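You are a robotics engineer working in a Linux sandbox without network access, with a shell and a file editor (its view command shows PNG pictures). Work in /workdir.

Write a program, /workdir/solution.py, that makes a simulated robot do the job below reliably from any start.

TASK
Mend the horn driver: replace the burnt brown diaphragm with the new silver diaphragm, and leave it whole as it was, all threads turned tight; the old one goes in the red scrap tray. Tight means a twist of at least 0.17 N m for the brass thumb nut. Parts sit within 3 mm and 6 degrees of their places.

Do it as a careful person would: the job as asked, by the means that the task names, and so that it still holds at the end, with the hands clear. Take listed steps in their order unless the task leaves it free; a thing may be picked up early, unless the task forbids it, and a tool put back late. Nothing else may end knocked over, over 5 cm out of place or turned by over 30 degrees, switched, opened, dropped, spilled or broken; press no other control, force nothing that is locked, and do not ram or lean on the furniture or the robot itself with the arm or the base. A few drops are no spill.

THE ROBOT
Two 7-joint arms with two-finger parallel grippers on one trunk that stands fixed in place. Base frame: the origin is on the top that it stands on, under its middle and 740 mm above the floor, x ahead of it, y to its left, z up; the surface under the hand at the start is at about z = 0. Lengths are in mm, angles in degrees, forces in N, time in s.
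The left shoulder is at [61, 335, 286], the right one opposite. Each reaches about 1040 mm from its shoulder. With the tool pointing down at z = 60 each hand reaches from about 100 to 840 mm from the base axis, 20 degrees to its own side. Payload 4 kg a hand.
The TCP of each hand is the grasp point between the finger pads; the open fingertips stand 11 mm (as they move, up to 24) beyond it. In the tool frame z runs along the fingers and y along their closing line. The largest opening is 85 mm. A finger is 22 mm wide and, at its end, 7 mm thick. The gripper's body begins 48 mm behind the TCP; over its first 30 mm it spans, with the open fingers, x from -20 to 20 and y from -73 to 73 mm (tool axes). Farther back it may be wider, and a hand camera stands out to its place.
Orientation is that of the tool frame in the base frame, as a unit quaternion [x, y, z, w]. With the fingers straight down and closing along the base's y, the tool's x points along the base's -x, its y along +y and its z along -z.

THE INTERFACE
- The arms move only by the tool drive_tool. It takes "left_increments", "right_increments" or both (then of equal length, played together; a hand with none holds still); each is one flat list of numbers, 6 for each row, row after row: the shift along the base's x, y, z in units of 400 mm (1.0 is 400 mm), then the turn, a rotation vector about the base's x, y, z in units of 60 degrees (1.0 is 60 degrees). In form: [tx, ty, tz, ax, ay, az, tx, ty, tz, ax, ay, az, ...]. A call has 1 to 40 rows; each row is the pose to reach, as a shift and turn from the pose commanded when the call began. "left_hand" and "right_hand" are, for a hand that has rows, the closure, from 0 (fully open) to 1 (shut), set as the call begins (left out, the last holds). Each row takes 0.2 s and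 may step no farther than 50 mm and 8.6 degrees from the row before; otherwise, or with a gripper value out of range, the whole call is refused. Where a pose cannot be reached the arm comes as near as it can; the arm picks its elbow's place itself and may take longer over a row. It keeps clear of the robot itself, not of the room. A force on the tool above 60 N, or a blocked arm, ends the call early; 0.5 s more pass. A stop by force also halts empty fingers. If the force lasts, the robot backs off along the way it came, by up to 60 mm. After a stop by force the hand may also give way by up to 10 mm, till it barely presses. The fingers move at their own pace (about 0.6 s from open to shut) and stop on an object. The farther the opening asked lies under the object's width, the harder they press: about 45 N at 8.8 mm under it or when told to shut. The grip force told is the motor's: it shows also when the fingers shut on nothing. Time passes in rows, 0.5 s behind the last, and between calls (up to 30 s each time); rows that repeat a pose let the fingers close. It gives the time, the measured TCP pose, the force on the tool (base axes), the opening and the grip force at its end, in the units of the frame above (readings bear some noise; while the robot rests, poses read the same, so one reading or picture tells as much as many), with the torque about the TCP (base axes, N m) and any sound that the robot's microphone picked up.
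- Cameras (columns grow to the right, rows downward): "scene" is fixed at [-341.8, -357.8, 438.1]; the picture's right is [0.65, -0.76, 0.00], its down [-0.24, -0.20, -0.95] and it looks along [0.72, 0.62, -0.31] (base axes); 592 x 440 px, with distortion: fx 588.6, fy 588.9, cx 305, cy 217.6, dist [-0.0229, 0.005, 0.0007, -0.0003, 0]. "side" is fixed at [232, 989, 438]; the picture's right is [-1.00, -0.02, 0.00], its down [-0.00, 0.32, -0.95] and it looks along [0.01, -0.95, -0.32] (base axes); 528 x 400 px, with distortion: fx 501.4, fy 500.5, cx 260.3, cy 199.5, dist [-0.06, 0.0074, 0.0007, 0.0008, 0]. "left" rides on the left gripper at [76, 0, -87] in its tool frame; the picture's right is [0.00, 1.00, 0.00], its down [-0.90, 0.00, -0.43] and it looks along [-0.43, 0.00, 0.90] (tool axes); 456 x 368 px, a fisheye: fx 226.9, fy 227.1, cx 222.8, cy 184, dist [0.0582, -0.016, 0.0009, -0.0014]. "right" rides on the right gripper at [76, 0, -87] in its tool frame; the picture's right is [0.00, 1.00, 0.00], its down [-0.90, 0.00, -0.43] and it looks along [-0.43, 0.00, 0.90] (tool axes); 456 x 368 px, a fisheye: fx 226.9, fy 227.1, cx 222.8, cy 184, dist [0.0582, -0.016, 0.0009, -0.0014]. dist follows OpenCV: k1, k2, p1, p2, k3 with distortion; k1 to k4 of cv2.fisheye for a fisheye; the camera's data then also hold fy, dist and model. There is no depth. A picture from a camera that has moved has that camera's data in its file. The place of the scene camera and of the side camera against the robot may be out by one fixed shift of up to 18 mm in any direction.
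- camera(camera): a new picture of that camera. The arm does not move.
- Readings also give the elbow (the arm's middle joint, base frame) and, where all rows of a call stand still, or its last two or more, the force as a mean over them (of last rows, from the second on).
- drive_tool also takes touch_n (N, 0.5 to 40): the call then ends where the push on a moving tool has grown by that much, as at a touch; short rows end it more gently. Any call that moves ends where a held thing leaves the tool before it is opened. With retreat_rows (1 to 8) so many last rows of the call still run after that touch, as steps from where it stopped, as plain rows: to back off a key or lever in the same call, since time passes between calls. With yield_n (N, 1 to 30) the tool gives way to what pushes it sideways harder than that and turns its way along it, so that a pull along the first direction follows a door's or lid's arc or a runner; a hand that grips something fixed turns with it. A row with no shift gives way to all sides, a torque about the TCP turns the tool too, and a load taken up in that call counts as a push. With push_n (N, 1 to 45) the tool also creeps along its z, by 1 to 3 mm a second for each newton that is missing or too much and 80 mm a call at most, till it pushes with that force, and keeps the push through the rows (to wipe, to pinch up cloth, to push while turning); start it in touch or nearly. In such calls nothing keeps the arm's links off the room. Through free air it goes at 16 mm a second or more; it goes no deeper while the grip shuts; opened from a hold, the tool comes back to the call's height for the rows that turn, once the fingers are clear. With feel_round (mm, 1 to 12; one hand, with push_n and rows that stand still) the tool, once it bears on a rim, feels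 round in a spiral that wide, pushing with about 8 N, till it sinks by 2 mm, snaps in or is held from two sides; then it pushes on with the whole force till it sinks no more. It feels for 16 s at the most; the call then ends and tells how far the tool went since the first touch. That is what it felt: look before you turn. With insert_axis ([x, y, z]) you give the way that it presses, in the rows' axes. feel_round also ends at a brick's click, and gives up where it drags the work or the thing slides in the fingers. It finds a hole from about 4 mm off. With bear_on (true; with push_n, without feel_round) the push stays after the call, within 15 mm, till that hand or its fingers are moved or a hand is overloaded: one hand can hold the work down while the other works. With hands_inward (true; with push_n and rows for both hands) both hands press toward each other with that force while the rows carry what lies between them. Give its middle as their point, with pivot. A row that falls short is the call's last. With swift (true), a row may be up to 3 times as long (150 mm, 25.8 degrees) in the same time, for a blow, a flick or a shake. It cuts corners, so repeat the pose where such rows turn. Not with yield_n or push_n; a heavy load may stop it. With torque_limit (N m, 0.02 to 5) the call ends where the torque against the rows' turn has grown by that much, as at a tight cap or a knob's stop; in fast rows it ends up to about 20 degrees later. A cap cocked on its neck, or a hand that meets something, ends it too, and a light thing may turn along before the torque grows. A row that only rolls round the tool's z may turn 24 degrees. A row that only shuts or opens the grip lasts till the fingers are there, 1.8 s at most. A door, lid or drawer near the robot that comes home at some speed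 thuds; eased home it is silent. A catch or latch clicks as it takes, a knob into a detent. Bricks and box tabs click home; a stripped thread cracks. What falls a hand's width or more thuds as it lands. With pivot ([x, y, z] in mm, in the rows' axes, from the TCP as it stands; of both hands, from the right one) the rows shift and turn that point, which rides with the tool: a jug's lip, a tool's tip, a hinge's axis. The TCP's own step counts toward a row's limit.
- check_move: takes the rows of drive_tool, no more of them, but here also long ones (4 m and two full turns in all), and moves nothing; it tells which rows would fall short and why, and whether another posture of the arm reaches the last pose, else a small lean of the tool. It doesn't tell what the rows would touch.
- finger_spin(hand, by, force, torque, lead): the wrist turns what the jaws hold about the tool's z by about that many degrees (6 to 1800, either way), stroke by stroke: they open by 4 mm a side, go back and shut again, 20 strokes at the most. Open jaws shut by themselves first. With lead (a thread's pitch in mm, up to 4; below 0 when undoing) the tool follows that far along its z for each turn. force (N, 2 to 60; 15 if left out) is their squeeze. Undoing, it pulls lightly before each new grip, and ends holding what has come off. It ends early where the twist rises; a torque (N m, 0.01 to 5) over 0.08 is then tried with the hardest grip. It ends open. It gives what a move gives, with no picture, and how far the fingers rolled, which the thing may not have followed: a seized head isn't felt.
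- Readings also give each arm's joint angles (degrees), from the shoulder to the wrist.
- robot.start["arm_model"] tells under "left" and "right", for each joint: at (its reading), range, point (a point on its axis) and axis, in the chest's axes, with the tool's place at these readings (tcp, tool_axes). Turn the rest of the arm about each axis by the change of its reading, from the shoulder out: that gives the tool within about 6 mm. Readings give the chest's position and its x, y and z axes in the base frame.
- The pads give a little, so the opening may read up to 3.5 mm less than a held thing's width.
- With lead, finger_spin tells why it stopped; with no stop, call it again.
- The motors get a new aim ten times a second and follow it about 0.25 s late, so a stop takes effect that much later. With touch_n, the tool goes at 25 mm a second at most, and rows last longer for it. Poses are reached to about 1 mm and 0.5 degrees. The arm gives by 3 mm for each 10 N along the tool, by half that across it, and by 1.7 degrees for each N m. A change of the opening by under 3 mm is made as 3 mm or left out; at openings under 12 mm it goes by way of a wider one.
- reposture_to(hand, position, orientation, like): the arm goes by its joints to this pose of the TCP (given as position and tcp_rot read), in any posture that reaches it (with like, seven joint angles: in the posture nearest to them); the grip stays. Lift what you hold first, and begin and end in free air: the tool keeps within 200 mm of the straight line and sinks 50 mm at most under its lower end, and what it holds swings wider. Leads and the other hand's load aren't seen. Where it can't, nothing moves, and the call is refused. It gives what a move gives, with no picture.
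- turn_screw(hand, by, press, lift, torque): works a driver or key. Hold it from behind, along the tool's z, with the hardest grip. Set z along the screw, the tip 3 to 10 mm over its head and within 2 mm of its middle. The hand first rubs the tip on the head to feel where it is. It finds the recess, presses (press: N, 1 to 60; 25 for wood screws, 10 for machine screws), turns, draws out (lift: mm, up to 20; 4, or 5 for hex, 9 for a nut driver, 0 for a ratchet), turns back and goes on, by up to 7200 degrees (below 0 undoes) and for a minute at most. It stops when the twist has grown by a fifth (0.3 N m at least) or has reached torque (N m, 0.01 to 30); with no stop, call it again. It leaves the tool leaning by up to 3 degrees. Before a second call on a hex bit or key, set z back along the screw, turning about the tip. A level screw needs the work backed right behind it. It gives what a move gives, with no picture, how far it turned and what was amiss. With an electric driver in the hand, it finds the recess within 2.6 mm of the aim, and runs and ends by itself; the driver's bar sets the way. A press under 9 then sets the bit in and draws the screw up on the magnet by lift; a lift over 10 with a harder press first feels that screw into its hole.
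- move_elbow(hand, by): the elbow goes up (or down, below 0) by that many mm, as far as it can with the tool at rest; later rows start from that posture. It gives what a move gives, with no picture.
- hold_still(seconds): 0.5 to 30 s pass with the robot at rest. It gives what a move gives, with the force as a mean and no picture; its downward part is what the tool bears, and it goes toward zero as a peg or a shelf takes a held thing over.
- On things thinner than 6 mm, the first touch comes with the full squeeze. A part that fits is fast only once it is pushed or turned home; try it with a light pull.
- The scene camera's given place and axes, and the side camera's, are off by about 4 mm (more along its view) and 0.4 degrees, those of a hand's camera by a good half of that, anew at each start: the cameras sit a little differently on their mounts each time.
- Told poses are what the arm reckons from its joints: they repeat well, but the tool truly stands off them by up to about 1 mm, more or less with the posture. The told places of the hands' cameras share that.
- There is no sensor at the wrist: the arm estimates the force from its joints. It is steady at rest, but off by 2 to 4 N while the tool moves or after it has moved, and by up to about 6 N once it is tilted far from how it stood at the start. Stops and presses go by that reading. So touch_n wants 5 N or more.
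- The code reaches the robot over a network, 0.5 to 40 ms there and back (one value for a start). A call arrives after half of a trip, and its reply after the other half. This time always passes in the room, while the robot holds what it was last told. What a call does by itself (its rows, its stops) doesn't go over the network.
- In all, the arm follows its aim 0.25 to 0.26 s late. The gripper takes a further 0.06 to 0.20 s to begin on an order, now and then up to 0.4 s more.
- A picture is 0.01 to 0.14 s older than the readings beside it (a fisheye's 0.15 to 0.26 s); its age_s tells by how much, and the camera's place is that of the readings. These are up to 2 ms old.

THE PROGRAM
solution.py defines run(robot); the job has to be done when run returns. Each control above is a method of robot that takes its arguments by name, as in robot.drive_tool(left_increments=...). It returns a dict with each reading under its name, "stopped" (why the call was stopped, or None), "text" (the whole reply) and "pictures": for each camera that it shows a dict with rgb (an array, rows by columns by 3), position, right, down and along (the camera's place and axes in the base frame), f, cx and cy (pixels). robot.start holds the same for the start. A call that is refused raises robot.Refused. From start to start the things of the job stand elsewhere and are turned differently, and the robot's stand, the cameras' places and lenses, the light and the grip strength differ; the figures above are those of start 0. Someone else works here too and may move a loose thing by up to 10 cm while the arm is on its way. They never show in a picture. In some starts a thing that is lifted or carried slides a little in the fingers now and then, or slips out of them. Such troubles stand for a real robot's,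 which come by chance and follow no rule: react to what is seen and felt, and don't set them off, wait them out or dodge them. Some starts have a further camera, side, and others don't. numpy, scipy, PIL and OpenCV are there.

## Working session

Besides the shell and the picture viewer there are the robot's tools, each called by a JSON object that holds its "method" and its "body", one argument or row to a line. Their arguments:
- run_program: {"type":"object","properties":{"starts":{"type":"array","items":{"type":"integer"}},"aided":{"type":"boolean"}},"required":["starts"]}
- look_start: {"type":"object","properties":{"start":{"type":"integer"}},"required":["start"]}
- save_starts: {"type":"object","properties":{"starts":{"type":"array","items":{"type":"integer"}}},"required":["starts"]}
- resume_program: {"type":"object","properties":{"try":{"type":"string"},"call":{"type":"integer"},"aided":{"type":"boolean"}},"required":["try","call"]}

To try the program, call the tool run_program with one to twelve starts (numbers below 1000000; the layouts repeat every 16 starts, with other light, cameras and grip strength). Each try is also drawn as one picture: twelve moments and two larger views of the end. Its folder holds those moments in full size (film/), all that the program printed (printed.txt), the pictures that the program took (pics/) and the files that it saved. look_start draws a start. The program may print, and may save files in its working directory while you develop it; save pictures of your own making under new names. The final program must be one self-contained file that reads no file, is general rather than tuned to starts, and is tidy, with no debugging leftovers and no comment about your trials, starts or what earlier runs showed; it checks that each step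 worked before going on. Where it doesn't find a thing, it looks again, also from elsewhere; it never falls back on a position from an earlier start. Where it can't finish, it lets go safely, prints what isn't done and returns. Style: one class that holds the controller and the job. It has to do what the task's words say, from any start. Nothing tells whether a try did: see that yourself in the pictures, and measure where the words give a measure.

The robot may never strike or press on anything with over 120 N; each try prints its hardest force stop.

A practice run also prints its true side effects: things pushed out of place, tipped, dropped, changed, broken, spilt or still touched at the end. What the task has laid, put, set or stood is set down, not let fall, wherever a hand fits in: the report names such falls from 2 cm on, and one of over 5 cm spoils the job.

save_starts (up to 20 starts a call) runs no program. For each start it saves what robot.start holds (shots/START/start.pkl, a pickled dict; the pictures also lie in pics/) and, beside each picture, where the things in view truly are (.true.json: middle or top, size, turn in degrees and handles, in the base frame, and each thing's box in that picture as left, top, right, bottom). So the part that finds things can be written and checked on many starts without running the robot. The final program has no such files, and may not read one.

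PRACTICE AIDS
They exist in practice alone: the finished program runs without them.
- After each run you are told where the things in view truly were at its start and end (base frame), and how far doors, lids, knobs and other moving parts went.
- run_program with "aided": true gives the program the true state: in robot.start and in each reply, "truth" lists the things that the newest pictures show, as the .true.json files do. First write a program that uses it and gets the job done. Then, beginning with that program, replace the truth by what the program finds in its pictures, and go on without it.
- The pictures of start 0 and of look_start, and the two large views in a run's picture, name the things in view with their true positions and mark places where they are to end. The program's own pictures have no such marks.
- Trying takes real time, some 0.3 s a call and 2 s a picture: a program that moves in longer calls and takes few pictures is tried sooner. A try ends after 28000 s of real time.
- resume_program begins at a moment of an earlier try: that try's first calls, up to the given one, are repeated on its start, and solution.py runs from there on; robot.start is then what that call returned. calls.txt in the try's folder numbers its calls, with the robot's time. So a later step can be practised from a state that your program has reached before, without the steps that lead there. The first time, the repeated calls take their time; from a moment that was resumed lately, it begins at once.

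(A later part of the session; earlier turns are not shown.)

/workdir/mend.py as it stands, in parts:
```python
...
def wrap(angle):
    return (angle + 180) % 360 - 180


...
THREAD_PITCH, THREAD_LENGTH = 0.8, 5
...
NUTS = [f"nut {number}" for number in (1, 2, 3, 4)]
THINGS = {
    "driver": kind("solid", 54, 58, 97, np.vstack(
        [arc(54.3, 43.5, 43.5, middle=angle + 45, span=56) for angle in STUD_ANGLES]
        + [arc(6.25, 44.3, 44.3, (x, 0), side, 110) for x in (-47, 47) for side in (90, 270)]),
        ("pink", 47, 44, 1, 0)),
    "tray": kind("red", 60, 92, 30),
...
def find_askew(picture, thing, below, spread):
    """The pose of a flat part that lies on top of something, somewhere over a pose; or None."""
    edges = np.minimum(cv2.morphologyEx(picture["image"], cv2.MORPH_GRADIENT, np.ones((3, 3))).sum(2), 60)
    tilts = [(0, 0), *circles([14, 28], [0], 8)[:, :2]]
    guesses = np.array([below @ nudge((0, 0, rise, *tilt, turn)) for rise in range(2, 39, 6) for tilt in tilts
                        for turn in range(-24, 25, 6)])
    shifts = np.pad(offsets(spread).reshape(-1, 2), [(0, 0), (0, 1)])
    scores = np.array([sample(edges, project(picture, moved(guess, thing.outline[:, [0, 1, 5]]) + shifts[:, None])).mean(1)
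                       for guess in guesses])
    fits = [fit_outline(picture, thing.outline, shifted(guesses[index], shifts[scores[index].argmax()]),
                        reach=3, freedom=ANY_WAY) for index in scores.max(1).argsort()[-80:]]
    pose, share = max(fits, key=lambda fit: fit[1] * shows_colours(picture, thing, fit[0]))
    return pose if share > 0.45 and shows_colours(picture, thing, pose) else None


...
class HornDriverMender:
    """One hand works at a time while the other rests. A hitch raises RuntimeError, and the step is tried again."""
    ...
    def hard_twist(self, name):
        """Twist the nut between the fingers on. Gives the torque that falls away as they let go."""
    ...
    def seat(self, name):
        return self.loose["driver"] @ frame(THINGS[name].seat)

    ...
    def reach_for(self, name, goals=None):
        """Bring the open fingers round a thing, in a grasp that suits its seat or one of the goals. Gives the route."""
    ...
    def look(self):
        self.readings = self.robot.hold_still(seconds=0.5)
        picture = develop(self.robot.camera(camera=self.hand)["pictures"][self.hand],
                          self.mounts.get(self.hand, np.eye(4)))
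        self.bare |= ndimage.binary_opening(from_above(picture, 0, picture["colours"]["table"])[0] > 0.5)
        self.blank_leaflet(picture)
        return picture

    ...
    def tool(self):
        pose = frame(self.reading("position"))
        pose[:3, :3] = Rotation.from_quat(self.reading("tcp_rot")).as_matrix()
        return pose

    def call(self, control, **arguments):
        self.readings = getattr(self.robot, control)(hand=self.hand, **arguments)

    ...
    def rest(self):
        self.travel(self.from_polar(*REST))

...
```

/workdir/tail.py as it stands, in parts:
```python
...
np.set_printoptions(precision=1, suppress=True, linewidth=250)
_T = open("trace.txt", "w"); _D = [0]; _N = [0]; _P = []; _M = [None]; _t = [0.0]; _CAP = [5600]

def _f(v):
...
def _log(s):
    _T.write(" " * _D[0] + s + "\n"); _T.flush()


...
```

```bash
cd /workdir && cat > inject.py <<'E'


# ------------------------------------------------------------------ DEV: practice drops and a tightness check
_ARM = [False]; _DROPS = []; _RNG = [None]; _PROB = 0.45
_lift, _drive, _run = HornDriverMender.lift_out, HornDriverMender.drive, HornDriverMender.run


def _lift_out(self, name, grasp):
    _lift(self, name, grasp)
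    _ARM[0] = name not in NUTS and self.lost is None and len(_DROPS) < 3 and _RNG[0].random() < _PROB


def _drive_drop(self, poses, *a, **k):
    if _ARM[0] and self.held is not None and len(poses) > 2 and _RNG[0].random() < 0.6:
        _ARM[0] = False; i = int(_RNG[0].integers(1, len(poses))); w = 2 * THINGS[self.held.name].radius
        _drive(self, poses[:i], *a, **k)
        _DROPS.append(self.held.name); _log(f"DROP {self.held.name} {_f(self.tool())}"); print("DROP", self.held.name, len(_P))
        _drive(self, poses[i:], *a, opening=w + 12, **k)
        self.readings = self.robot.hold_still(seconds=1)
        return _drive(self, [self.tool()] * 3, opening=w - 5)
    return _drive(self, poses, *a, **k)


def _run_check(self):
    _RNG[0] = np.random.default_rng(int(abs(self.readings["left_position"][0] * 10 + self.readings["pictures"]["left"]["f"] * 100)))
    _run(self)
    if not set(NUTS) | {"cover", "new diaphragm"} <= self.mounted: return
    _CAP[0] += 600

    def yaw(name):
        self.look(); T = _P[-1]["truth"]; T = T if isinstance(T, list) else T["things"]
        D = [t for t in T if "magnet" in t["name"]][0]; p = self.seat(name)[:2, 3]
        return [round(-wrap(t["yaw"] - D["yaw"])) for t in T if "nut" in t["name"] and np.hypot(*(np.array(t["centre"][:2]) - p)) < 8][0]

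    for name in NUTS[int(_RNG[0].integers(2))::2]:
        self.reach_for(name); y0 = yaw(name); o = []
        self.call("finger_spin", by=-80, lead=-THREAD_PITCH, force=45); o.append(wrap(yaw(name) - y0))
        for torque in (0.09, 0.17, 0.21):
            self.reach_for(name)
            self.call("finger_spin", by=120, lead=THREAD_PITCH, force=15, torque=torque)
            o.append(f"{torque}{'!' if 'torque asked' in self.readings['text'] else ''}:{wrap(yaw(name) - y0)}")
        self.reach_for(name); o += [f"{self.hard_twist(name):.2f}:{wrap(yaw(name) - y0)}" for _ in range(2)]
        print(name, *o)
    self.rest()


HornDriverMender.lift_out, HornDriverMender.drive, HornDriverMender.run = _lift_out, _drive_drop, _run_check
E
cat mend.py tail.py inject.py | sed 's/_CAP = \[5600\]/_CAP = [520]/' > solution.py; python -c "import solution"; cat t22.py t23.py
```

```text
from ev import *
import time,re,mend
for s in sys.argv[1:]:
    r=f'012_start{s}'; L=lines(r); o=[]; done=set()
    for i,l in enumerate(L):
        q=re.search(r'> is_seated \((new diaphragm|ring|cover)\)',l) or re.search(r'> insert',l)
        if not q: continue
        P=[x for x in L[i:i+30] if 'PIC' in x]
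        if not P: continue
        k=int(P[0].split()[-1]); m=mender(r,k); name=q[1] if 'seated' in l else (m.held.name if m.held else 'nut')
        if 'nut' in name or (name,'seated' in l) in done: continue
        done.add((name,'seated' in l)); t=time.time(); p=pic(r,k)
        for n in [name]+(['old diaphragm'] if name[0]=='n' and 'insert' in l else []):
            A=find_askew(p,THINGS[n],m.seat(n))
            o.append(f"{n[:3]}{'+' if 'seated' in l else '-'}:"+('None' if A is None else f"{(np.linalg.inv(m.seat(n))@A)[:3,3].round().astype(int)} {fit_outline(p,THINGS[n].outline,A,(1.5,))[1]:.2f}"))
    print(s,round(time.time()-t,1),' '.join(o),flush=True)
from ev import *
import re
for s in sys.argv[1:]:
    r=f'012_start{s}'; L=lines(r); o=[]; done=set()
    for i,l in enumerate(L):
        q=re.search(r'> is_seated \((new diaphragm|ring|cover|pad)\)',l) or re.search(r'> insert',l)
        if not q: continue
        P=[x for x in L[i:i+30] if 'PIC' in x]
        if not P: continue
        k=int(P[0].split()[-1]); m=mender(r,k)
        if 'seated' not in l and m.held is None: continue
        name=q[1] if 'seated' in l else m.held.name
        if (name[:3],'seated' in l) in done: continue
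        done.add((name[:3],'seated' in l)); p=pic(r,k)
        for n in [name]+(['old diaphragm'] if name[:2]=='ne' and 'insert' in l else [])+(['pad'] if name[0]=='r' and 'insert' in l else []):
            T=THINGS[n]; pose,share=fit_outline(p,T.outline,m.seat(n),(3,1.5))
            top = moved(pose, circles([0.4 * T.radius, 0.85 * T.radius], [T.outline[0, 5]]))
            mk=-1
            if T.mark:
                c,rad,h,cnt,first=T.mark
                mk=colour_at(p,c,moved(pose@frame(heading=first),circles([rad-2,rad,rad+2],[h],cnt))).mean()
            o.append(f"{n[:3]}{'+' if 'seated' in l else '-'}:{int(near(pose,m.seat(n),2.5,4 if T.mark else 180))} s{share:.2f} c{colour_at(p,T.colour,top).mean():.2f} m{mk:.2f}")
    print(s,' | '.join(o),flush=True)
```

{"method": "run_program", "body": {
  "starts": [57],
  "aided": true
}}

```text
start 57: the program ran to its end; ended at 534 s after 161 calls; force stops 0; side effects: none; picture: runs/018_start57/film.png
truly, at the start (base frame, mm): horn driver magnet middle [600.0, -16.0, 41.0], turned 40.0 degrees; new silver diaphragm middle [759.0, -20.0, 8.0], turned -41.0 degrees; blue clamp ring middle [600.0, -16.0, 61.0], turned 40.0 degrees; black back cover middle [600.0, -16.0, 74.0], turned 40.0 degrees; brass thumb nut middle [604.0, 30.0, 83.0], turned 40.0 degrees; brass thumb nut middle [554.0, -11.0, 83.0], turned 40.0 degrees; brass thumb nut middle [595.0, -61.0, 83.0], turned 40.0 degrees; brass thumb nut middle [645.0, -20.0, 83.0], turned 40.0 degrees; burnt brown diaphragm middle [600.0, -16.0, 51.0], turned 40.0 degrees; red scrap tray top [978.0, 24.0, 4.0], turned 4.0 degrees; leaflet middle [640.0, 308.0, 133.0], turned 9.0 degrees
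truly, at the end (base frame, mm): horn driver magnet middle [600.0, -16.0, 41.0], turned 40.0 degrees; new silver diaphragm middle [759.0, -20.0, 8.0], turned -41.0 degrees; blue clamp ring middle [600.0, -15.0, 61.0], turned 40.0 degrees; black back cover middle [600.0, -15.0, 74.0], turned 40.0 degrees; brass thumb nut middle [478.0, 94.0, 13.0], turned 8.0 degrees; brass thumb nut middle [554.0, -11.0, 83.0], turned 40.0 degrees; brass thumb nut middle [595.0, -61.0, 85.0], turned 40.0 degrees; brass thumb nut middle [645.0, -20.0, 83.0], turned 40.0 degrees; burnt brown diaphragm middle [600.0, -15.0, 51.0], turned 40.0 degrees; red scrap tray top [978.0, 24.0, 4.0], turned 4.0 degrees; leaflet middle [640.0, 308.0, 133.0], turned 9.0 degrees; red scrap tray middle [978.0, 24.0, 15.0], turned 4.0 degrees
solution.py:1344: RuntimeWarning: invalid value encountered in arccos
  _log("= att None" if r is None else f"= att {middle('nut 1', r)} tilt {np.degrees(np.arccos(r[2, 2])):.0f} dir {bearing(r[:, 2]):.0f} {nut_overlap(a, r)[0]:.2f} {nut_overlap(b, r)[0]:.2f}"); return r
CRASH olist()}, **options)
                    ~~~~~~~~~~~~~~~~~~~~~^^^^^^^^^^^^^^^^^^^^^^^^^^^^^^^^^^^^^^^^^^^^^^^^^^^^^^^^^^^^^^^^^^^^^^^^^^^^^^
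  File "solution.py", line 1353, in call
    if _t[0] > _CAP[0]: raise TimeoutError("cap")
                        ^^^^^^^^^^^^^^^^^^^^^^^^^
TimeoutError: cap

162 calls 31 pics 534s sim 687s real
```

```bash
cd /workdir && sed -i "s/012_start/016_start/; s/A=find_askew(p,THINGS\[n\],m.seat(n))/A=find_askew(p,THINGS[n],m.seat(n),25)/; s/fit_outline(p,THINGS\[n\].outline,A,(1.5,))\[1\]/fit_outline(p,THINGS[n].outline,A,reach=3)[1]/" t22.py && (timeout 570 python t22.py 49 51 52 53 55 > /tmp/a.txt 2>&1 & timeout 570 python t22.py 56 57 59 61 62 > /tmp/b.txt 2>&1; wait); cat /tmp/a.txt /tmp/b.txt
```

```text
49 9.8 new-:None old-:None new+:[ 1 -1  0] 0.95 rin-:None rin+:[ 0 -1 -1] 0.88 cov-:None cov+:[0 0 0] 0.97
51 9.8 new-:None old-:None new+:[ 1  0 -2] 0.93 rin-:None rin+:[-1  1 -1] 0.83 cov-:None cov+:[0 1 0] 0.95
52 9.0 new-:None old-:None new+:[-1 -1  0] 0.89 rin-:None rin+:[-1  0 -1] 0.89 cov-:None cov+:[0 0 0] 0.94
53 9.8 new-:[  4 -13  37] 0.46 old-:None new+:[-1  0 -1] 0.91 rin-:None rin+:[ 0  1 -1] 0.84 cov-:None cov+:[0 0 0] 0.89
55 9.8 new-:None old-:None new+:[ 0 -1  2] 0.78 rin-:None rin+:[-1  0 -1] 0.86 cov-:None cov+:[ 0 -1  0] 0.86
56 9.8 new+:None new-:None old-:None rin-:None rin+:[ 0  1 -1] 0.86 cov-:None cov+:[ 0  0 -1] 0.94
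57 10.0 new-:None old-:None new+:[0 0 0] 0.89 rin-:None rin+:[1 0 0] 0.86 cov-:None cov+:[1 0 0] 0.97
59 9.5 new-:None old-:None new+:[0 0 1] 0.92 rin-:None rin+:[ 0  1 -1] 0.83 cov-:None cov+:[0 1 0] 0.86
61 9.7 new-:None old-:None new+:[ 0  1 -2] 0.99 rin-:None rin+:[ 0  0 -1] 0.92 cov-:None cov+:[0 1 0] 0.91
62 9.6 new-:None old-:None new+:[ 2  0 -1] 0.89 rin-:None rin+:[ 0  1 -1] 0.88 cov-:None cov+:[0 1 0] 0.97
```

```bash
cd /workdir && cat t30.py; timeout 300 python t30.py; cat mend.py tail.py inject.py | sed 's/_CAP = \[5600\]/_CAP = [5000]/' > solution.py; sed -i 's/np.arccos(r\[2, 2\])/np.arccos(np.clip(r[2, 2],-1,1))/' tail.py solution.py
```

```text
from ev import *
import time
for r,ks in(('016_start54',(65,67,68,113)),('016_start48',(113,114))):
  for k in ks:
    m=mender(r,k); p=pic(r,k); m.blank_leaflet(p); T=THINGS['cover']; s,pl=find_blob(p,T,m.room_for('cover')); P=find_heading(p,T,frame(pl)); t=time.time()
    A=find_askew(p,T,P,12); print(k,round(s,2),f(P),f(A),A is not None and (middle('cover',A),np.degrees(np.arccos(A[2,2])).round(),fit_outline(p,T.outline,A,3)[1]),round(time.time()-t,1)); tr(r,k,'cover')
Traceback (most recent call last):
    m, n = a.shape[-2:]
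    ^^^^
ValueError: not enough values to unpack (expected 2, got 0)

During handling of the above exception, another exception occurred:

Traceback (most recent call last):
  File "/workdir/t30.py", line 6, in <module>
    A=find_askew(p,T,P,12); print(k,round(s,2),f(P),f(A),A is not None and (middle('cover',A),np.degrees(np.arccos(A[2,2])).round(),fit_outline(p,T.outline,A,3)[1]),round(time.time()-t,1)); tr(r,k,'cover')
                                                                                                                                    ~~~~~~~~~~~^^^^^^^^^^^^^^^^^
  File "/workdir/mend.py", line 384, in fit_outline
    matches = match_edges(picture, outline, pose, pixels)
  File "/workdir/mend.py", line 354, in match_edges
    eye = moved(np.linalg.inv(pose), picture["pose"][:3, 3])
                ~~~~~~~~~~~~~^^^^^^
numpy.linalg.LinAlgError: 0-dimensional array given. Array must be at least two-dimensional
```

```bash
cd /workdir && sed -i 's/T.outline,A,3)/T.outline,A,reach=3,freedom=ANY_WAY)/' t30.py; timeout 300 python t30.py
```

```text
65 1.0 <393.3 139.4 0.0 h-37.0> <393.1 137.9 12.5 h-37.1> (array([394.4 , 139.69,  20.2 ]), np.float64(16.0), np.float64(0.6875)) 4.1
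65 [('black bac', [395, 140, 19], 143.0, 16)]
67 1.0 <392.7 137.7 0.0 h-37.0> <393.1 138.6 12.2 h-37.0> (array([394.51, 140.5 ,  19.89]), np.float64(17.0), np.float64(0.69375)) 4.0
67 [('black bac', [395, 140, 19], 143.0, 16)]
68 1.0 <393.2 137.9 0.0 h-37.0> <393.1 138.0 12.6 h-37.0> (array([394.47, 139.79,  20.24]), np.float64(16.0), np.float64(0.6875)) 4.0
68 [('black bac', [395, 140, 19], 143.0, 16)]
113 1.0 <394.7 138.6 0.0 h-37.0> <394.5 138.4 14.1 h-37.0> (array([395.85, 140.29,  21.74]), np.float64(17.0), np.float64(0.79375)) 3.9
113 [('black bac', [395, 140, 19], 143.0, 16)]
113 0.94 <308.1 112.3 0.0 h-7.0> <305.2 112.2 14.1 h-6.5> (array([308.07, 111.91,  21.53]), np.float64(21.0), np.float64(0.79375)) 3.4
113 [('black bac', [308, 113, 22], -96.0, 21)]
114 0.91 <305.7 112.1 0.0 h-7.0> <305.5 112.3 14.1 h-6.4> (array([308.39, 111.96,  21.54]), np.float64(21.0), np.float64(0.80625)) 3.6
114 [('black bac', [308, 113, 22], -96.0, 21)]
```

```bash
cd /workdir && sed -i 's/return pose if share > 0.45 and shows_colours/return pose if share > 0.5 and shows_colours/' mend.py && cat mend.py tail.py inject.py | sed 's/_CAP = \[5600\]/_CAP = [5000]/' > solution.py; python -c "import solution"; cp mend.py mend_019.py
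```

```text
(no output)
```

{"method": "run_program", "body": {
  "starts": [64,65,66,67,68,69,73,74,76,77,78,79],
  "aided": true
}}

```text
start 64: the program ran to its end; ended at 1753 s after 590 calls; force stops 0; side effects: none; picture: runs/019_start64/film.png
truly, at the start (base frame, mm): horn driver magnet middle [191.0, 131.0, 41.0], turned -115.0 degrees; new silver diaphragm middle [354.0, 288.0, 8.0], turned 84.0 degrees; blue clamp ring middle [191.0, 131.0, 61.0], turned -115.0 degrees; black back cover middle [191.0, 131.0, 74.0], turned -115.0 degrees; brass thumb nut middle [206.0, 88.0, 83.0], turned -115.0 degrees; brass thumb nut middle [234.0, 146.0, 83.0], turned -115.0 degrees; brass thumb nut middle [176.0, 174.0, 83.0], turned -115.0 degrees; brass thumb nut middle [148.0, 115.0, 83.0], turned -115.0 degrees; burnt brown diaphragm middle [191.0, 131.0, 51.0], turned -115.0 degrees; red scrap tray top [379.0, -9.0, 4.0], turned -12.0 degrees; red scrap tray middle [379.0, -9.0, 15.0], turned -12.0 degrees; leaflet middle [598.0, 157.0, 133.0], turned -90.0 degrees
truly, at the end (base frame, mm): horn driver magnet middle [191.0, 131.0, 41.0], turned -115.0 degrees; new silver diaphragm middle [350.0, 281.0, 8.0], turned 91.0 degrees; blue clamp ring middle [254.0, -148.0, 5.0], turned -151.0 degrees; yellow damping pad middle [254.0, -148.0, 11.0], turned -151.0 degrees; black back cover middle [499.0, -195.0, 8.0], turned -150.0 degrees; brass thumb nut middle [361.0, 171.0, 13.0], turned 102.0 degrees; brass thumb nut middle [428.0, 210.0, 13.0], turned 89.0 degrees; brass thumb nut middle [240.0, 315.0, 13.0], turned 89.0 degrees; brass thumb nut middle [215.0, -47.0, 13.0], turned 112.0 degrees; burnt brown diaphragm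 middle [380.0, -7.0, 12.0], turned -120.0 degrees; red scrap tray top [379.0, -9.0, 4.0], turned -12.0 degrees
DROP cover 63
Hitch in 'take off the cover': the cover is not in the fingers
DROP new diaphragm 84
Hitch in 'fit the new diaphragm': the new diaphragm is not in the fingers
Hitch in 'fit the new diaphragm': the right hand fell short of its pose
Hitch in 'fit the new diaphragm': the right hand fell short of its pose
Hitch in 'fit the new diaphragm': the right hand fell short of its pose
Hitch in 'fit the new diaphragm': the right hand fell short of its pose
Hitch in 'fit the new diaphragm': the right hand fell short of its pose
Hitch in 'fit the new diaphragm': the right hand fell short of its pose
Hitch in 'fit the new diaphragm': the right hand fell short of its pose
Not done: fit the new diaphragm; fit the ring; fit the pad; fit the cover; screw on nut 1; screw on nut 2; screw on nut 3; screw on nut 4; tighten the nuts.
590 calls 105 pics 1754s sim 2375s real

start 65: the program ran to its end; ended at 3923 s after 1601 calls; force stops 0; side effects: none; picture: runs/019_start65/film.png
truly, at the start (base frame, mm): horn driver magnet middle [585.0, -108.0, 41.0], turned 66.0 degrees; new silver diaphragm middle [456.0, 37.0, 8.0], turned -20.0 degrees; blue clamp ring middle [585.0, -108.0, 61.0], turned 66.0 degrees; black back cover middle [585.0, -108.0, 74.0], turned 66.0 degrees; brass thumb nut middle [568.0, -65.0, 83.0], turned 66.0 degrees; brass thumb nut middle [542.0, -125.0, 83.0], turned 66.0 degrees; brass thumb nut middle [601.0, -151.0, 83.0], turned 66.0 degrees; brass thumb nut middle [627.0, -91.0, 83.0], turned 66.0 degrees; burnt brown diaphragm middle [585.0, -108.0, 51.0], turned 66.0 degrees; red scrap tray top [979.0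, 3.0, 4.0], turned -1.0 degrees; leaflet middle [690.0, 221.0, 133.0], turned -10.0 degrees
truly, at the end (base frame, mm): horn driver magnet middle [585.0, -108.0, 41.0], turned 65.0 degrees; new silver diaphragm middle [585.0, -107.0, 51.0], turned 64.0 degrees; blue clamp ring middle [584.0, -107.0, 61.0], turned 65.0 degrees; yellow damping pad middle [584.0, -108.0, 67.0], turned 91.0 degrees; black back cover middle [584.0, -107.0, 74.0], turned 65.0 degrees; brass thumb nut middle [569.0, -65.0, 83.0], turned 68.0 degrees; brass thumb nut middle [542.0, -124.0, 83.0], turned -105.0 degrees; brass thumb nut middle [601.0, -151.0, 83.0], turned -39.0 degrees; brass thumb nut middle [628.0, -92.0, 83.0], turned 17.0 degrees; burnt brown diaphragm middle [987.0, 0.0, 12.0], turned -56.0 degrees; red scrap tray top [979.0, 3.0, 4.0], turned -1.0 degrees
DROP cover 62
Hitch in 'take off the cover': the cover is not in the fingers
DROP ring 70
Hitch in 'take off the ring': the ring is not in the fingers
DROP old diaphragm 78
Hitch in 'put the old diaphragm in the tray': the old diaphragm is not in the fingers
Hitch in 'fit the cover': the cover has slid in the fingers
The horn driver is mended.
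nut 1 -77 0.09!:-32 0.17!:-20 0.21!:-12 0.35:-7 0.31:-6
nut 3 -66 0.09!:-28 0.17!:-15 0.21!:-12 0.32:-3 0.32:-2
1601 calls 256 pics 3923s sim 5504s real

start 66: the program ran to its end; ended at 1593 s after 735 calls; force stops 0; side effects: none; picture: runs/019_start66/film.png
truly, at the start (base frame, mm): horn driver magnet middle [495.0, -58.0, 41.0], turned -13.0 degrees; new silver diaphragm middle [419.0, 139.0, 8.0], turned -178.0 degrees; blue clamp ring middle [495.0, -58.0, 61.0], turned -13.0 degrees; black back cover middle [495.0, -58.0, 74.0], turned -13.0 degrees; brass thumb nut middle [534.0, -34.0, 83.0], turned -13.0 degrees; brass thumb nut middle [470.0, -19.0, 83.0], turned -13.0 degrees; brass thumb nut middle [456.0, -83.0, 83.0], turned -13.0 degrees; brass thumb nut middle [519.0, -97.0, 83.0], turned -13.0 degrees; burnt brown diaphragm middle [495.0, -58.0, 51.0], turned -13.0 degrees; red scrap tray top [725.0, -15.0, 4.0], turned -26.0 degrees; leaflet middle [578.0, 288.0, 133.0], turned -9.0 degrees; red scrap tray middle [725.0, -15.0, 15.0], turned -26.0 degrees
truly, at the end (base frame, mm): horn driver magnet middle [495.0, -58.0, 41.0], turned -13.0 degrees; new silver diaphragm middle [452.0, 172.0, 8.0], turned -179.0 degrees; blue clamp ring middle [495.0, -58.0, 61.0], turned -13.0 degrees; black back cover middle [495.0, -58.0, 74.0], turned -13.0 degrees; brass thumb nut middle [595.0, 102.0, 13.0], turned -167.0 degrees; brass thumb nut middle [470.0, -19.0, 83.0], turned -13.0 degrees; brass thumb nut middle [418.0, 137.0, 13.0], turned 48.0 degrees; brass thumb nut middle [519.0, -97.0, 83.0], turned -13.0 degrees; burnt brown diaphragm middle [495.0, -58.0, 51.0], turned -13.0 degrees; red scrap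 tray top [725.0, -15.0, 4.0], turned -26.0 degrees
Hitch in 'unscrew nut 2': the nut 2 is not in the fingers
Hitch in 'unscrew nut 2': the nut 2 can't be made out well enough
Hitch in 'unscrew nut 2': the nut 2 can't be made out well enough
Hitch in 'unscrew nut 2': the nut 2 can't be made out well enough
Hitch in 'unscrew nut 2': the nut 2 can't be made out well enough
Hitch in 'unscrew nut 2': the nut 2 can't be made out well enough
Hitch in 'unscrew nut 2': the nut 2 can't be made out well enough
Hitch in 'unscrew nut 2': the nut 2 can't be made out well enough
Not done: unscrew nut 2; unscrew nut 3; unscrew nut 4; take off the cover; take off the ring; put the old diaphragm in the tray; fit the new diaphragm; fit the ring; fit the pad; fit the cover; screw on nut 1; screw on nut 2; screw on nut 3; screw on nut 4; tighten the nuts.
735 calls 206 pics 1593s sim 1880s real

start 67: the program ran to its end; ended at 2965 s after 1192 calls; force stops 0; side effects: none; picture: runs/019_start67/film.png
truly, at the start (base frame, mm): horn driver magnet middle [317.0, 122.0, 41.0], turned -125.0 degrees; new silver diaphragm middle [344.0, 364.0, 8.0], turned -143.0 degrees; blue clamp ring middle [317.0, 122.0, 61.0], turned -125.0 degrees; black back cover middle [317.0, 122.0, 74.0], turned -125.0 degrees; brass thumb nut middle [325.0, 77.0, 83.0], turned -125.0 degrees; brass thumb nut middle [362.0, 130.0, 83.0], turned -125.0 degrees; brass thumb nut middle [309.0, 167.0, 83.0], turned -125.0 degrees; brass thumb nut middle [272.0, 114.0, 83.0], turned -125.0 degrees; burnt brown diaphragm middle [317.0, 122.0, 51.0], turned -125.0 degrees; red scrap tray top [302.0, -108.0, 4.0], turned -95.0 degrees; leaflet middle [589.0, 348.0, 133.0], turned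 -98.0 degrees; red scrap tray middle [302.0, -108.0, 15.0], turned -95.0 degrees; horn flare middle [645.0, -327.0, 49.0], turned -95.0 degrees
truly, at the end (base frame, mm): horn driver magnet middle [317.0, 122.0, 41.0], turned -125.0 degrees; new silver diaphragm middle [317.0, 122.0, 52.0], turned -125.0 degrees; blue clamp ring middle [330.0, 65.0, 45.0], turned -93.0 degrees; yellow damping pad middle [313.0, -17.0, 7.0], turned 122.0 degrees; black back cover middle [170.0, 150.0, 8.0], turned -90.0 degrees; brass thumb nut middle [448.0, -5.0, 13.0], turned 141.0 degrees; brass thumb nut middle [536.0, 4.0, 13.0], turned 162.0 degrees; brass thumb nut middle [213.0, 38.0, 13.0], turned -41.0 degrees; brass thumb nut middle [480.0, -86.0, 13.0], turned 161.0 degrees; burnt brown diaphragm middle [303.0, -107.0, 12.0], turned -150.0 degrees; red scrap tray top [302.0, -108.0, 4.0], turned -95.0 degrees
DROP ring 75
Hitch in 'take off the ring': the ring is not in the fingers
DROP ring 100
Hitch in 'fit the ring': the ring is not in the fingers
DROP ring 108
Hitch in 'fit the ring': the ring is not in the fingers
Hitch in 'fit the ring': the ring is nowhere to be seen
Hitch in 'fit the ring': the ring is nowhere to be seen
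Hitch in 'fit the ring': the ring is nowhere to be seen
Hitch in 'fit the ring': the ring is nowhere to be seen
Hitch in 'fit the ring': the ring is nowhere to be seen
Hitch in 'fit the ring': the ring is nowhere to be seen
Not done: fit the ring; fit the pad; fit the cover; screw on nut 1; screw on nut 2; screw on nut 3; screw on nut 4; tighten the nuts.
1192 calls 263 pics 2964s sim 4101s real

start 68: the program ran to its end; ended at 1872 s after 665 calls; force stops 0; side effects: none; picture: runs/019_start68/film.png
truly, at the start (base frame, mm): horn driver magnet middle [250.0, 131.0, 41.0], turned -112.0 degrees; new silver diaphragm middle [231.0, 337.0, 8.0], turned 179.0 degrees; blue clamp ring middle [250.0, 131.0, 61.0], turned -112.0 degrees; black back cover middle [250.0, 131.0, 74.0], turned -112.0 degrees; brass thumb nut middle [268.0, 88.0, 83.0], turned -112.0 degrees; brass thumb nut middle [292.0, 149.0, 83.0], turned -112.0 degrees; brass thumb nut middle [232.0, 173.0, 83.0], turned -112.0 degrees; brass thumb nut middle [208.0, 113.0, 83.0], turned -112.0 degrees; burnt brown diaphragm middle [250.0, 131.0, 51.0], turned -112.0 degrees; red scrap tray top [347.0, -150.0, 4.0], turned -87.0 degrees; red scrap tray middle [347.0, -150.0, 15.0], turned -87.0 degrees; leaflet middle [505.0, 196.0, 133.0], turned -98.0 degrees
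truly, at the end (base frame, mm): horn driver magnet middle [250.0, 131.0, 41.0], turned -112.0 degrees; new silver diaphragm middle [250.0, 131.0, 52.0], turned -112.0 degrees; blue clamp ring middle [250.0, 131.0, 61.0], turned 158.0 degrees; yellow damping pad middle [250.0, 130.0, 67.0], turned 159.0 degrees; black back cover middle [346.0, 128.0, 8.0], turned -88.0 degrees; brass thumb nut middle [329.0, 248.0, 13.0], turned 82.0 degrees; brass thumb nut middle [275.0, 3.0, 13.0], turned 70.0 degrees; brass thumb nut middle [326.0, 313.0, 13.0], turned 82.0 degrees; brass thumb nut middle [187.0, 3.0, 13.0], turned 89.0 degrees; burnt brown diaphragm middle [348.0, -151.0, 12.0], turned -151.0 degrees; red scrap tray top [347.0, -150.0, 4.0], turned -87.0 degrees
DROP ring 91
Hitch in 'fit the ring': the ring is not in the fingers
DROP cover 107
Hitch in 'fit the cover': the cover is not in the fingers
Hitch in 'fit the cover': no hand gets at the cover
Hitch in 'fit the cover': no hand gets at the cover
Hitch in 'fit the cover': no hand gets at the cover
Hitch in 'fit the cover': no hand gets at the cover
Hitch in 'fit the cover': no hand gets at the cover
Hitch in 'fit the cover': no hand gets at the cover
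Hitch in 'fit the cover': no hand gets at the cover
Not done: fit the cover; screw on nut 1; screw on nut 2; screw on nut 3; screw on nut 4; tighten the nuts.
665 calls 114 pics 1872s sim 2401s real

start 69: the program ran to its end; ended at 3647 s after 1450 calls; force stops 0; side effects: none; picture: runs/019_start69/film.png
truly, at the start (base frame, mm): horn driver magnet middle [277.0, 129.0, 41.0], turned -129.0 degrees; new silver diaphragm middle [247.0, 363.0, 8.0], turned -45.0 degrees; blue clamp ring middle [277.0, 129.0, 61.0], turned -129.0 degrees; black back cover middle [277.0, 129.0, 74.0], turned -129.0 degrees; brass thumb nut middle [281.0, 83.0, 83.0], turned -129.0 degrees; brass thumb nut middle [323.0, 134.0, 83.0], turned -129.0 degrees; brass thumb nut middle [272.0, 175.0, 83.0], turned -129.0 degrees; brass thumb nut middle [231.0, 125.0, 83.0], turned -129.0 degrees; burnt brown diaphragm middle [277.0, 129.0, 51.0], turned -129.0 degrees; red scrap tray top [217.0, -89.0, 4.0], turned -88.0 degrees; leaflet middle [520.0, 351.0, 133.0], turned -103.0 degrees; horn flare middle [584.0, -267.0, 49.0], turned -88.0 degrees; red scrap tray middle [217.0, -89.0, 15.0], turned -88.0 degrees
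truly, at the end (base frame, mm): horn driver magnet middle [277.0, 129.0, 41.0], turned -130.0 degrees; new silver diaphragm middle [278.0, 130.0, 51.0], turned -130.0 degrees; blue clamp ring middle [277.0, 129.0, 61.0], turned -130.0 degrees; black back cover middle [278.0, 128.0, 74.0], turned -130.0 degrees; brass thumb nut middle [281.0, 83.0, 83.0], turned -20.0 degrees; brass thumb nut middle [323.0, 133.0, 83.0], turned -125.0 degrees; brass thumb nut middle [273.0, 175.0, 83.0], turned 174.0 degrees; brass thumb nut middle [232.0, 125.0, 83.0], turned -173.0 degrees; burnt brown diaphragm middle [218.0, -88.0, 12.0], turned -120.0 degrees; red scrap tray top [217.0, -89.0, 4.0], turned -88.0 degrees
DROP cover 71
Hitch in 'take off the cover': the cover is not in the fingers
DROP ring 99
Hitch in 'fit the ring': the ring is not in the fingers
The horn driver is mended.
nut 1 -66 0.09!:-28 0.17!:-19 0.21!:-18 0.37:-1 0.31:-1
nut 3 -83 0.09!:-28 0.17!:-7 0.21!:-2 0.33:-2 0.09:-1
1450 calls 226 pics 3647s sim 5344s real

start 73: the program ran to its end; ended at 1672 s after 550 calls; force stops 0; side effects: hd burnt was dropped, not set down; pressed on studio south with the arm or base; picture: runs/019_start73/film.png
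truly, at the start (base frame, mm): horn driver magnet middle [600.0, -16.0, 41.0], turned 40.0 degrees; new silver diaphragm middle [759.0, -20.0, 8.0], turned -41.0 degrees; blue clamp ring middle [600.0, -16.0, 61.0], turned 40.0 degrees; black back cover middle [600.0, -16.0, 74.0], turned 40.0 degrees; brass thumb nut middle [604.0, 30.0, 83.0], turned 40.0 degrees; brass thumb nut middle [554.0, -11.0, 83.0], turned 40.0 degrees; brass thumb nut middle [595.0, -61.0, 83.0], turned 40.0 degrees; brass thumb nut middle [645.0, -20.0, 83.0], turned 40.0 degrees; burnt brown diaphragm middle [600.0, -16.0, 51.0], turned 40.0 degrees; red scrap tray top [978.0, 24.0, 4.0], turned 4.0 degrees; leaflet middle [640.0, 308.0, 133.0], turned 9.0 degrees
truly, at the end (base frame, mm): horn driver magnet middle [600.0, -15.0, 41.0], turned 40.0 degrees; new silver diaphragm middle [759.0, -20.0, 8.0], turned -41.0 degrees; blue clamp ring middle [713.0, -150.0, 5.0], turned 30.0 degrees; yellow damping pad middle [713.0, -150.0, 11.0], turned 30.0 degrees; black back cover middle [563.0, -165.0, 8.0], turned 60.0 degrees; brass thumb nut middle [671.0, 129.0, 13.0], turned 10.0 degrees; brass thumb nut middle [467.0, -82.0, 13.0], turned -21.0 degrees; brass thumb nut middle [477.0, 95.0, 13.0], turned -120.0 degrees; brass thumb nut middle [467.0, 8.0, 13.0], turned -18.0 degrees; burnt brown diaphragm middle [534.0, 109.0, 8.0], turned 44.0 degrees; red scrap tray top [978.0, 24.0, 4.0], turned 4.0 degrees
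 was blocked (upper arm on something outside); the commanded pose is now the measured one
DROP old diaphragm 95
Hitch in 'put the old diaphragm in the tray': the old diaphragm is not in the fingers
Hitch in 'put the old diaphragm in the tray': stopped in row 2 (left hand): the arm was blocked (upper arm on something outside); the commanded pose is now the measured one
Hitch in 'put the old diaphragm in the tray': stopped in row 2 (left hand): the arm was blocked (upper arm on something outside); the commanded pose is now the measured one
Hitch in 'put the old diaphragm in the tray': stopped in row 2 (left hand): the arm was blocked (upper arm on something outside); the commanded pose is now the measured one
Hitch in 'put the old diaphragm in the tray': stopped in row 2 (left hand): the arm was blocked (upper arm on something outside); the commanded pose is now the measured one
Hitch in 'put the old diaphragm in the tray': stopped in row 2 (left hand): the arm was blocked (upper arm on something outside); the commanded pose is now the measured one
Hitch in 'withdraw': stopped in row 2 (left hand): the arm was blocked (upper arm on something outside); the commanded pose is now the measured one
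Hitch in 'withdraw': stopped in row 2 (left hand): the arm was blocked (upper arm on something outside); the commanded pose is now the measured one
Hitch in 'withdraw': stopped in row 2 (left hand): the arm was blocked (upper arm on something outside); the commanded pose is now the measured one
Hitch in 'withdraw': stopped in row 2 (left hand): the arm was blocked (upper arm on something outside); the commanded pose is now the measured one
Hitch in 'withdraw': stopped in row 2 (left hand): the arm was blocked (upper arm on something outside); the commanded pose is now the measured one
Hitch in 'withdraw': stopped in row 3 (left hand): the arm was blocked (upper arm on something outside); the commanded pose is now the measured one
Hitch in 'withdraw': stopped in row 3 (left hand): the arm was blocked (upper arm on something outside); the commanded pose is now the measured one
Hitch in 'withdraw': stopped in row 2 (left hand): the arm was blocked (upper arm on something outside); the commanded pose is now the measured one
Not done: put the old diaphragm in the tray; fit the new diaphragm; fit the ring; fit the pad; fit the cover; screw on nut 1; screw on nut 2; screw on nut 3; screw on nut 4; tighten the nuts; take the hands clear.
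550 calls 95 pics 1672s sim 2289s real

start 74: the program ran to its end; ended at 4369 s after 1788 calls; force stops 0; side effects: none; picture: runs/019_start74/film.png
truly, at the start (base frame, mm): horn driver magnet middle [537.0, -113.0, 41.0], turned -17.0 degrees; new silver diaphragm middle [615.0, 75.0, 8.0], turned -138.0 degrees; blue clamp ring middle [537.0, -113.0, 61.0], turned -17.0 degrees; black back cover middle [537.0, -113.0, 74.0], turned -17.0 degrees; brass thumb nut middle [578.0, -92.0, 83.0], turned -17.0 degrees; brass thumb nut middle [516.0, -73.0, 83.0], turned -17.0 degrees; brass thumb nut middle [497.0, -135.0, 83.0], turned -17.0 degrees; brass thumb nut middle [559.0, -154.0, 83.0], turned -17.0 degrees; burnt brown diaphragm middle [537.0, -113.0, 51.0], turned -17.0 degrees; red scrap tray top [893.0, 67.0, 4.0], turned 7.0 degrees; leaflet middle [598.0, 373.0, 133.0], turned 10.0 degrees
truly, at the end (base frame, mm): horn driver magnet middle [538.0, -113.0, 41.0], turned -18.0 degrees; new silver diaphragm middle [538.0, -113.0, 51.0], turned -18.0 degrees; blue clamp ring middle [538.0, -112.0, 61.0], turned -108.0 degrees; black back cover middle [538.0, -114.0, 74.0], turned -18.0 degrees; brass thumb nut middle [579.0, -92.0, 83.0], turned 128.0 degrees; brass thumb nut middle [517.0, -72.0, 83.0], turned -148.0 degrees; brass thumb nut middle [497.0, -134.0, 83.0], turned 156.0 degrees; brass thumb nut middle [559.0, -154.0, 83.0], turned 118.0 degrees; burnt brown diaphragm middle [899.0, 66.0, 12.0], turned 31.0 degrees; red scrap tray top [893.0, 67.0, 4.0], turned 7.0 degrees
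DROP cover 71
Hitch in 'take off the cover': the cover is not in the fingers
DROP ring 79
Hitch in 'take off the ring': the ring is not in the fingers
DROP ring 115
Hitch in 'fit the ring': the ring is not in the fingers
Hitch in 'tighten the nuts': nut 1 doesn't get tight
The horn driver is mended.
nut 1 -2 0.09!:-2 0.17!:-2 0.21!:-3 0.10:-2 0.29:-1
nut 3 -65 0.09!:-24 0.17!:-12 0.21!:-7 0.15:-7 0.27:-6
1788 calls 285 pics 4369s sim 5934s real

start 76: the program ran to its end; ended at 3807 s after 1556 calls; force stops 0; side effects: none; picture: runs/019_start76/film.png
truly, at the start (base frame, mm): horn driver magnet middle [535.0, -233.0, 41.0], turned -30.0 degrees; new silver diaphragm middle [595.0, -52.0, 8.0], turned 84.0 degrees; blue clamp ring middle [535.0, -233.0, 61.0], turned -30.0 degrees; black back cover middle [535.0, -233.0, 74.0], turned -30.0 degrees; brass thumb nut middle [579.0, -220.0, 83.0], turned -30.0 degrees; brass thumb nut middle [522.0, -188.0, 83.0], turned -30.0 degrees; brass thumb nut middle [490.0, -245.0, 83.0], turned -30.0 degrees; brass thumb nut middle [547.0, -277.0, 83.0], turned -30.0 degrees; burnt brown diaphragm middle [535.0, -233.0, 51.0], turned -30.0 degrees; red scrap tray top [910.0, -149.0, 4.0], turned -6.0 degrees; leaflet middle [680.0, 217.0, 133.0], turned 0.0 degrees
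truly, at the end (base frame, mm): horn driver magnet middle [535.0, -233.0, 41.0], turned -30.0 degrees; new silver diaphragm middle [535.0, -233.0, 51.0], turned -30.0 degrees; blue clamp ring middle [535.0, -233.0, 61.0], turned -30.0 degrees; black back cover middle [535.0, -232.0, 74.0], turned -30.0 degrees; brass thumb nut middle [579.0, -221.0, 83.0], turned 150.0 degrees; brass thumb nut middle [523.0, -188.0, 83.0], turned 64.0 degrees; brass thumb nut middle [491.0, -244.0, 83.0], turned 151.0 degrees; brass thumb nut middle [547.0, -277.0, 83.0], turned 123.0 degrees; burnt brown diaphragm middle [918.0, -148.0, 12.0], turned 0.0 degrees; red scrap tray top [910.0, -149.0, 4.0], turned -6.0 degrees
DROP cover 63
Hitch in 'take off the cover': the cover is not in the fingers
DROP old diaphragm 77
Hitch in 'put the old diaphragm in the tray': the old diaphragm is not in the fingers
Hitch in 'put the old diaphragm in the tray': the old diaphragm is not in the fingers
DROP old diaphragm 103
Hitch in 'put the old diaphragm in the tray': the old diaphragm is not in the fingers
The horn driver is mended.
nut 2 -83 0.09!:-24 0.17!:-17 0.21!:-15 0.26:-2 0.32:-1
nut 4 -59 0.09!:-25 0.17!:-8 0.21!:-12 0.32:-8 0.15:-8
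1556 calls 244 pics 3807s sim 5410s real

start 77: the program ran to its end; ended at 3427 s after 1241 calls; force stops 0; side effects: none; picture: runs/019_start77/film.png
truly, at the start (base frame, mm): horn driver magnet middle [521.0, 125.0, 41.0], turned 53.0 degrees; new silver diaphragm middle [604.0, -107.0, 8.0], turned -5.0 degrees; blue clamp ring middle [521.0, 125.0, 61.0], turned 53.0 degrees; black back cover middle [521.0, 125.0, 74.0], turned 53.0 degrees; brass thumb nut middle [514.0, 171.0, 83.0], turned 53.0 degrees; brass thumb nut middle [475.0, 119.0, 83.0], turned 53.0 degrees; brass thumb nut middle [527.0, 80.0, 83.0], turned 53.0 degrees; brass thumb nut middle [566.0, 131.0, 83.0], turned 53.0 degrees; burnt brown diaphragm middle [521.0, 125.0, 51.0], turned 53.0 degrees; red scrap tray top [711.0, 154.0, 4.0], turned -173.0 degrees; leaflet middle [472.0, 362.0, 133.0], turned 16.0 degrees; red scrap tray middle [711.0, 154.0, 15.0], turned -173.0 degrees
truly, at the end (base frame, mm): horn driver magnet middle [521.0, 125.0, 41.0], turned 53.0 degrees; new silver diaphragm middle [604.0, -107.0, 8.0], turned -5.0 degrees; blue clamp ring middle [597.0, 11.0, 5.0], turned 58.0 degrees; yellow damping pad middle [598.0, 10.0, 11.0], turned 57.0 degrees; black back cover middle [316.0, 23.0, 8.0], turned 29.0 degrees; brass thumb nut middle [362.0, 143.0, 13.0], turned -142.0 degrees; brass thumb nut middle [490.0, -30.0, 13.0], turned -78.0 degrees; brass thumb nut middle [401.0, 65.0, 13.0], turned -91.0 degrees; brass thumb nut middle [425.0, -96.0, 13.0], turned -179.0 degrees; burnt brown diaphragm middle [526.0, 137.0, 72.0], turned 64.0 degrees; red scrap tray top [711.0, 154.0, 4.0], turned -173.0 degrees
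DROP cover 63
Hitch in 'take off the cover': the cover is not in the fingers
DROP ring 72
Hitch in 'take off the ring': the ring is not in the fingers
DROP old diaphragm 79
Hitch in 'put the old diaphragm in the tray': the old diaphragm is not in the fingers
Hitch in 'put the old diaphragm in the tray': the old diaphragm is nowhere to be seen
Hitch in 'put the old diaphragm in the tray': the old diaphragm is nowhere to be seen
Hitch in 'put the old diaphragm in the tray': the old diaphragm is nowhere to be seen
Hitch in 'put the old diaphragm in the tray': the old diaphragm is nowhere to be seen
Hitch in 'put the old diaphragm in the tray': the old diaphragm is nowhere to be seen
Hitch in 'put the old diaphragm in the tray': the old diaphragm is nowhere to be seen
Hitch in 'put the old diaphragm in the tray': the old diaphragm is nowhere to be seen
Not done: put the old diaphragm in the tray; fit the new diaphragm; fit the ring; fit the pad; fit the cover; screw on nut 1; screw on nut 2; screw on nut 3; screw on nut 4; tighten the nuts.
1241 calls 264 pics 3427s sim 3557s real

start 78: the program ran to its end; ended at 4100 s after 1632 calls; force stops 0; side effects: none; picture: runs/019_start78/film.png
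truly, at the start (base frame, mm): horn driver magnet middle [627.0, 50.0, 41.0], turned 12.0 degrees; new silver diaphragm middle [580.0, -186.0, 8.0], turned -150.0 degrees; blue clamp ring middle [627.0, 50.0, 61.0], turned 12.0 degrees; black back cover middle [627.0, 50.0, 74.0], turned 12.0 degrees; brass thumb nut middle [652.0, 88.0, 83.0], turned 12.0 degrees; brass thumb nut middle [588.0, 75.0, 83.0], turned 12.0 degrees; brass thumb nut middle [601.0, 12.0, 83.0], turned 12.0 degrees; brass thumb nut middle [665.0, 25.0, 83.0], turned 12.0 degrees; burnt brown diaphragm middle [627.0, 50.0, 51.0], turned 12.0 degrees; red scrap tray top [943.0, -61.0, 4.0], turned -2.0 degrees; leaflet middle [584.0, 250.0, 133.0], turned 0.0 degrees
truly, at the end (base frame, mm): horn driver magnet middle [627.0, 50.0, 41.0], turned 11.0 degrees; new silver diaphragm middle [626.0, 50.0, 51.0], turned 10.0 degrees; blue clamp ring middle [626.0, 50.0, 61.0], turned 11.0 degrees; black back cover middle [627.0, 50.0, 74.0], turned 11.0 degrees; brass thumb nut middle [652.0, 88.0, 83.0], turned 21.0 degrees; brass thumb nut middle [589.0, 75.0, 83.0], turned 7.0 degrees; brass thumb nut middle [601.0, 12.0, 83.0], turned 161.0 degrees; brass thumb nut middle [665.0, 24.0, 83.0], turned -12.0 degrees; burnt brown diaphragm middle [948.0, -57.0, 12.0], turned 29.0 degrees; red scrap tray top [943.0, -61.0, 4.0], turned -2.0 degrees
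DROP old diaphragm 80
Hitch in 'put the old diaphragm in the tray': the old diaphragm is not in the fingers
DROP old diaphragm 95
Hitch in 'put the old diaphragm in the tray': the old diaphragm is not in the fingers
DROP old diaphragm 103
Hitch in 'put the old diaphragm in the tray': the old diaphragm is not in the fingers
The horn driver is mended.
nut 1 -67 0.09!:-20 0.17!:-14 0.21!:-16 0.31:-3 0.36:-2
nut 3 -2 0.09!:-2 0.17!:-2 0.21!:-2 0.17:-2 0.19:-1
1632 calls 273 pics 4100s sim 5930s real

start 79: the program ran to its end; ended at 3746 s after 1440 calls; force stops 0; side effects: none; picture: runs/019_start79/film.png
truly, at the start (base frame, mm): horn driver magnet middle [643.0, -22.0, 41.0], turned 57.0 degrees; new silver diaphragm middle [454.0, 31.0, 8.0], turned 88.0 degrees; blue clamp ring middle [643.0, -22.0, 61.0], turned 57.0 degrees; black back cover middle [643.0, -22.0, 74.0], turned 57.0 degrees; brass thumb nut middle [633.0, 23.0, 83.0], turned 57.0 degrees; brass thumb nut middle [598.0, -32.0, 83.0], turned 57.0 degrees; brass thumb nut middle [653.0, -67.0, 83.0], turned 57.0 degrees; brass thumb nut middle [688.0, -12.0, 83.0], turned 57.0 degrees; burnt brown diaphragm middle [643.0, -22.0, 51.0], turned 57.0 degrees; red scrap tray top [827.0, 9.0, 4.0], turned 2.0 degrees; leaflet middle [556.0, 333.0, 133.0], turned 3.0 degrees
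truly, at the end (base frame, mm): horn driver magnet middle [643.0, -22.0, 41.0], turned 57.0 degrees; new silver diaphragm middle [643.0, -21.0, 51.0], turned 56.0 degrees; blue clamp ring middle [643.0, -21.0, 61.0], turned 58.0 degrees; black back cover middle [643.0, -21.0, 74.0], turned 56.0 degrees; brass thumb nut middle [634.0, 23.0, 83.0], turned -50.0 degrees; brass thumb nut middle [598.0, -31.0, 83.0], turned 81.0 degrees; brass thumb nut middle [653.0, -67.0, 83.0], turned 69.0 degrees; brass thumb nut middle [688.0, -12.0, 83.0], turned 23.0 degrees; burnt brown diaphragm middle [833.0, 13.0, 12.0], turned 30.0 degrees; red scrap tray top [827.0, 9.0, 4.0], turned 2.0 degrees
DROP cover 70
Hitch in 'take off the cover': the cover is not in the fingers
DROP ring 78
Hitch in 'take off the ring': the ring is not in the fingers
DROP ring 105
Hitch in 'fit the ring': the ring is not in the fingers
Hitch in 'fit the ring': the fingers met something at the ring
The horn driver is mended.
nut 1 -77 0.09!:-30 0.17!:-21 0.21!:-9 0.21:-5 0.15:-4
nut 3 -16 0.09!:-17 0.17!:-16 0.21!:-16 0.19:-7 0.23:-7
1440 calls 234 pics 3746s sim 5803s real
```

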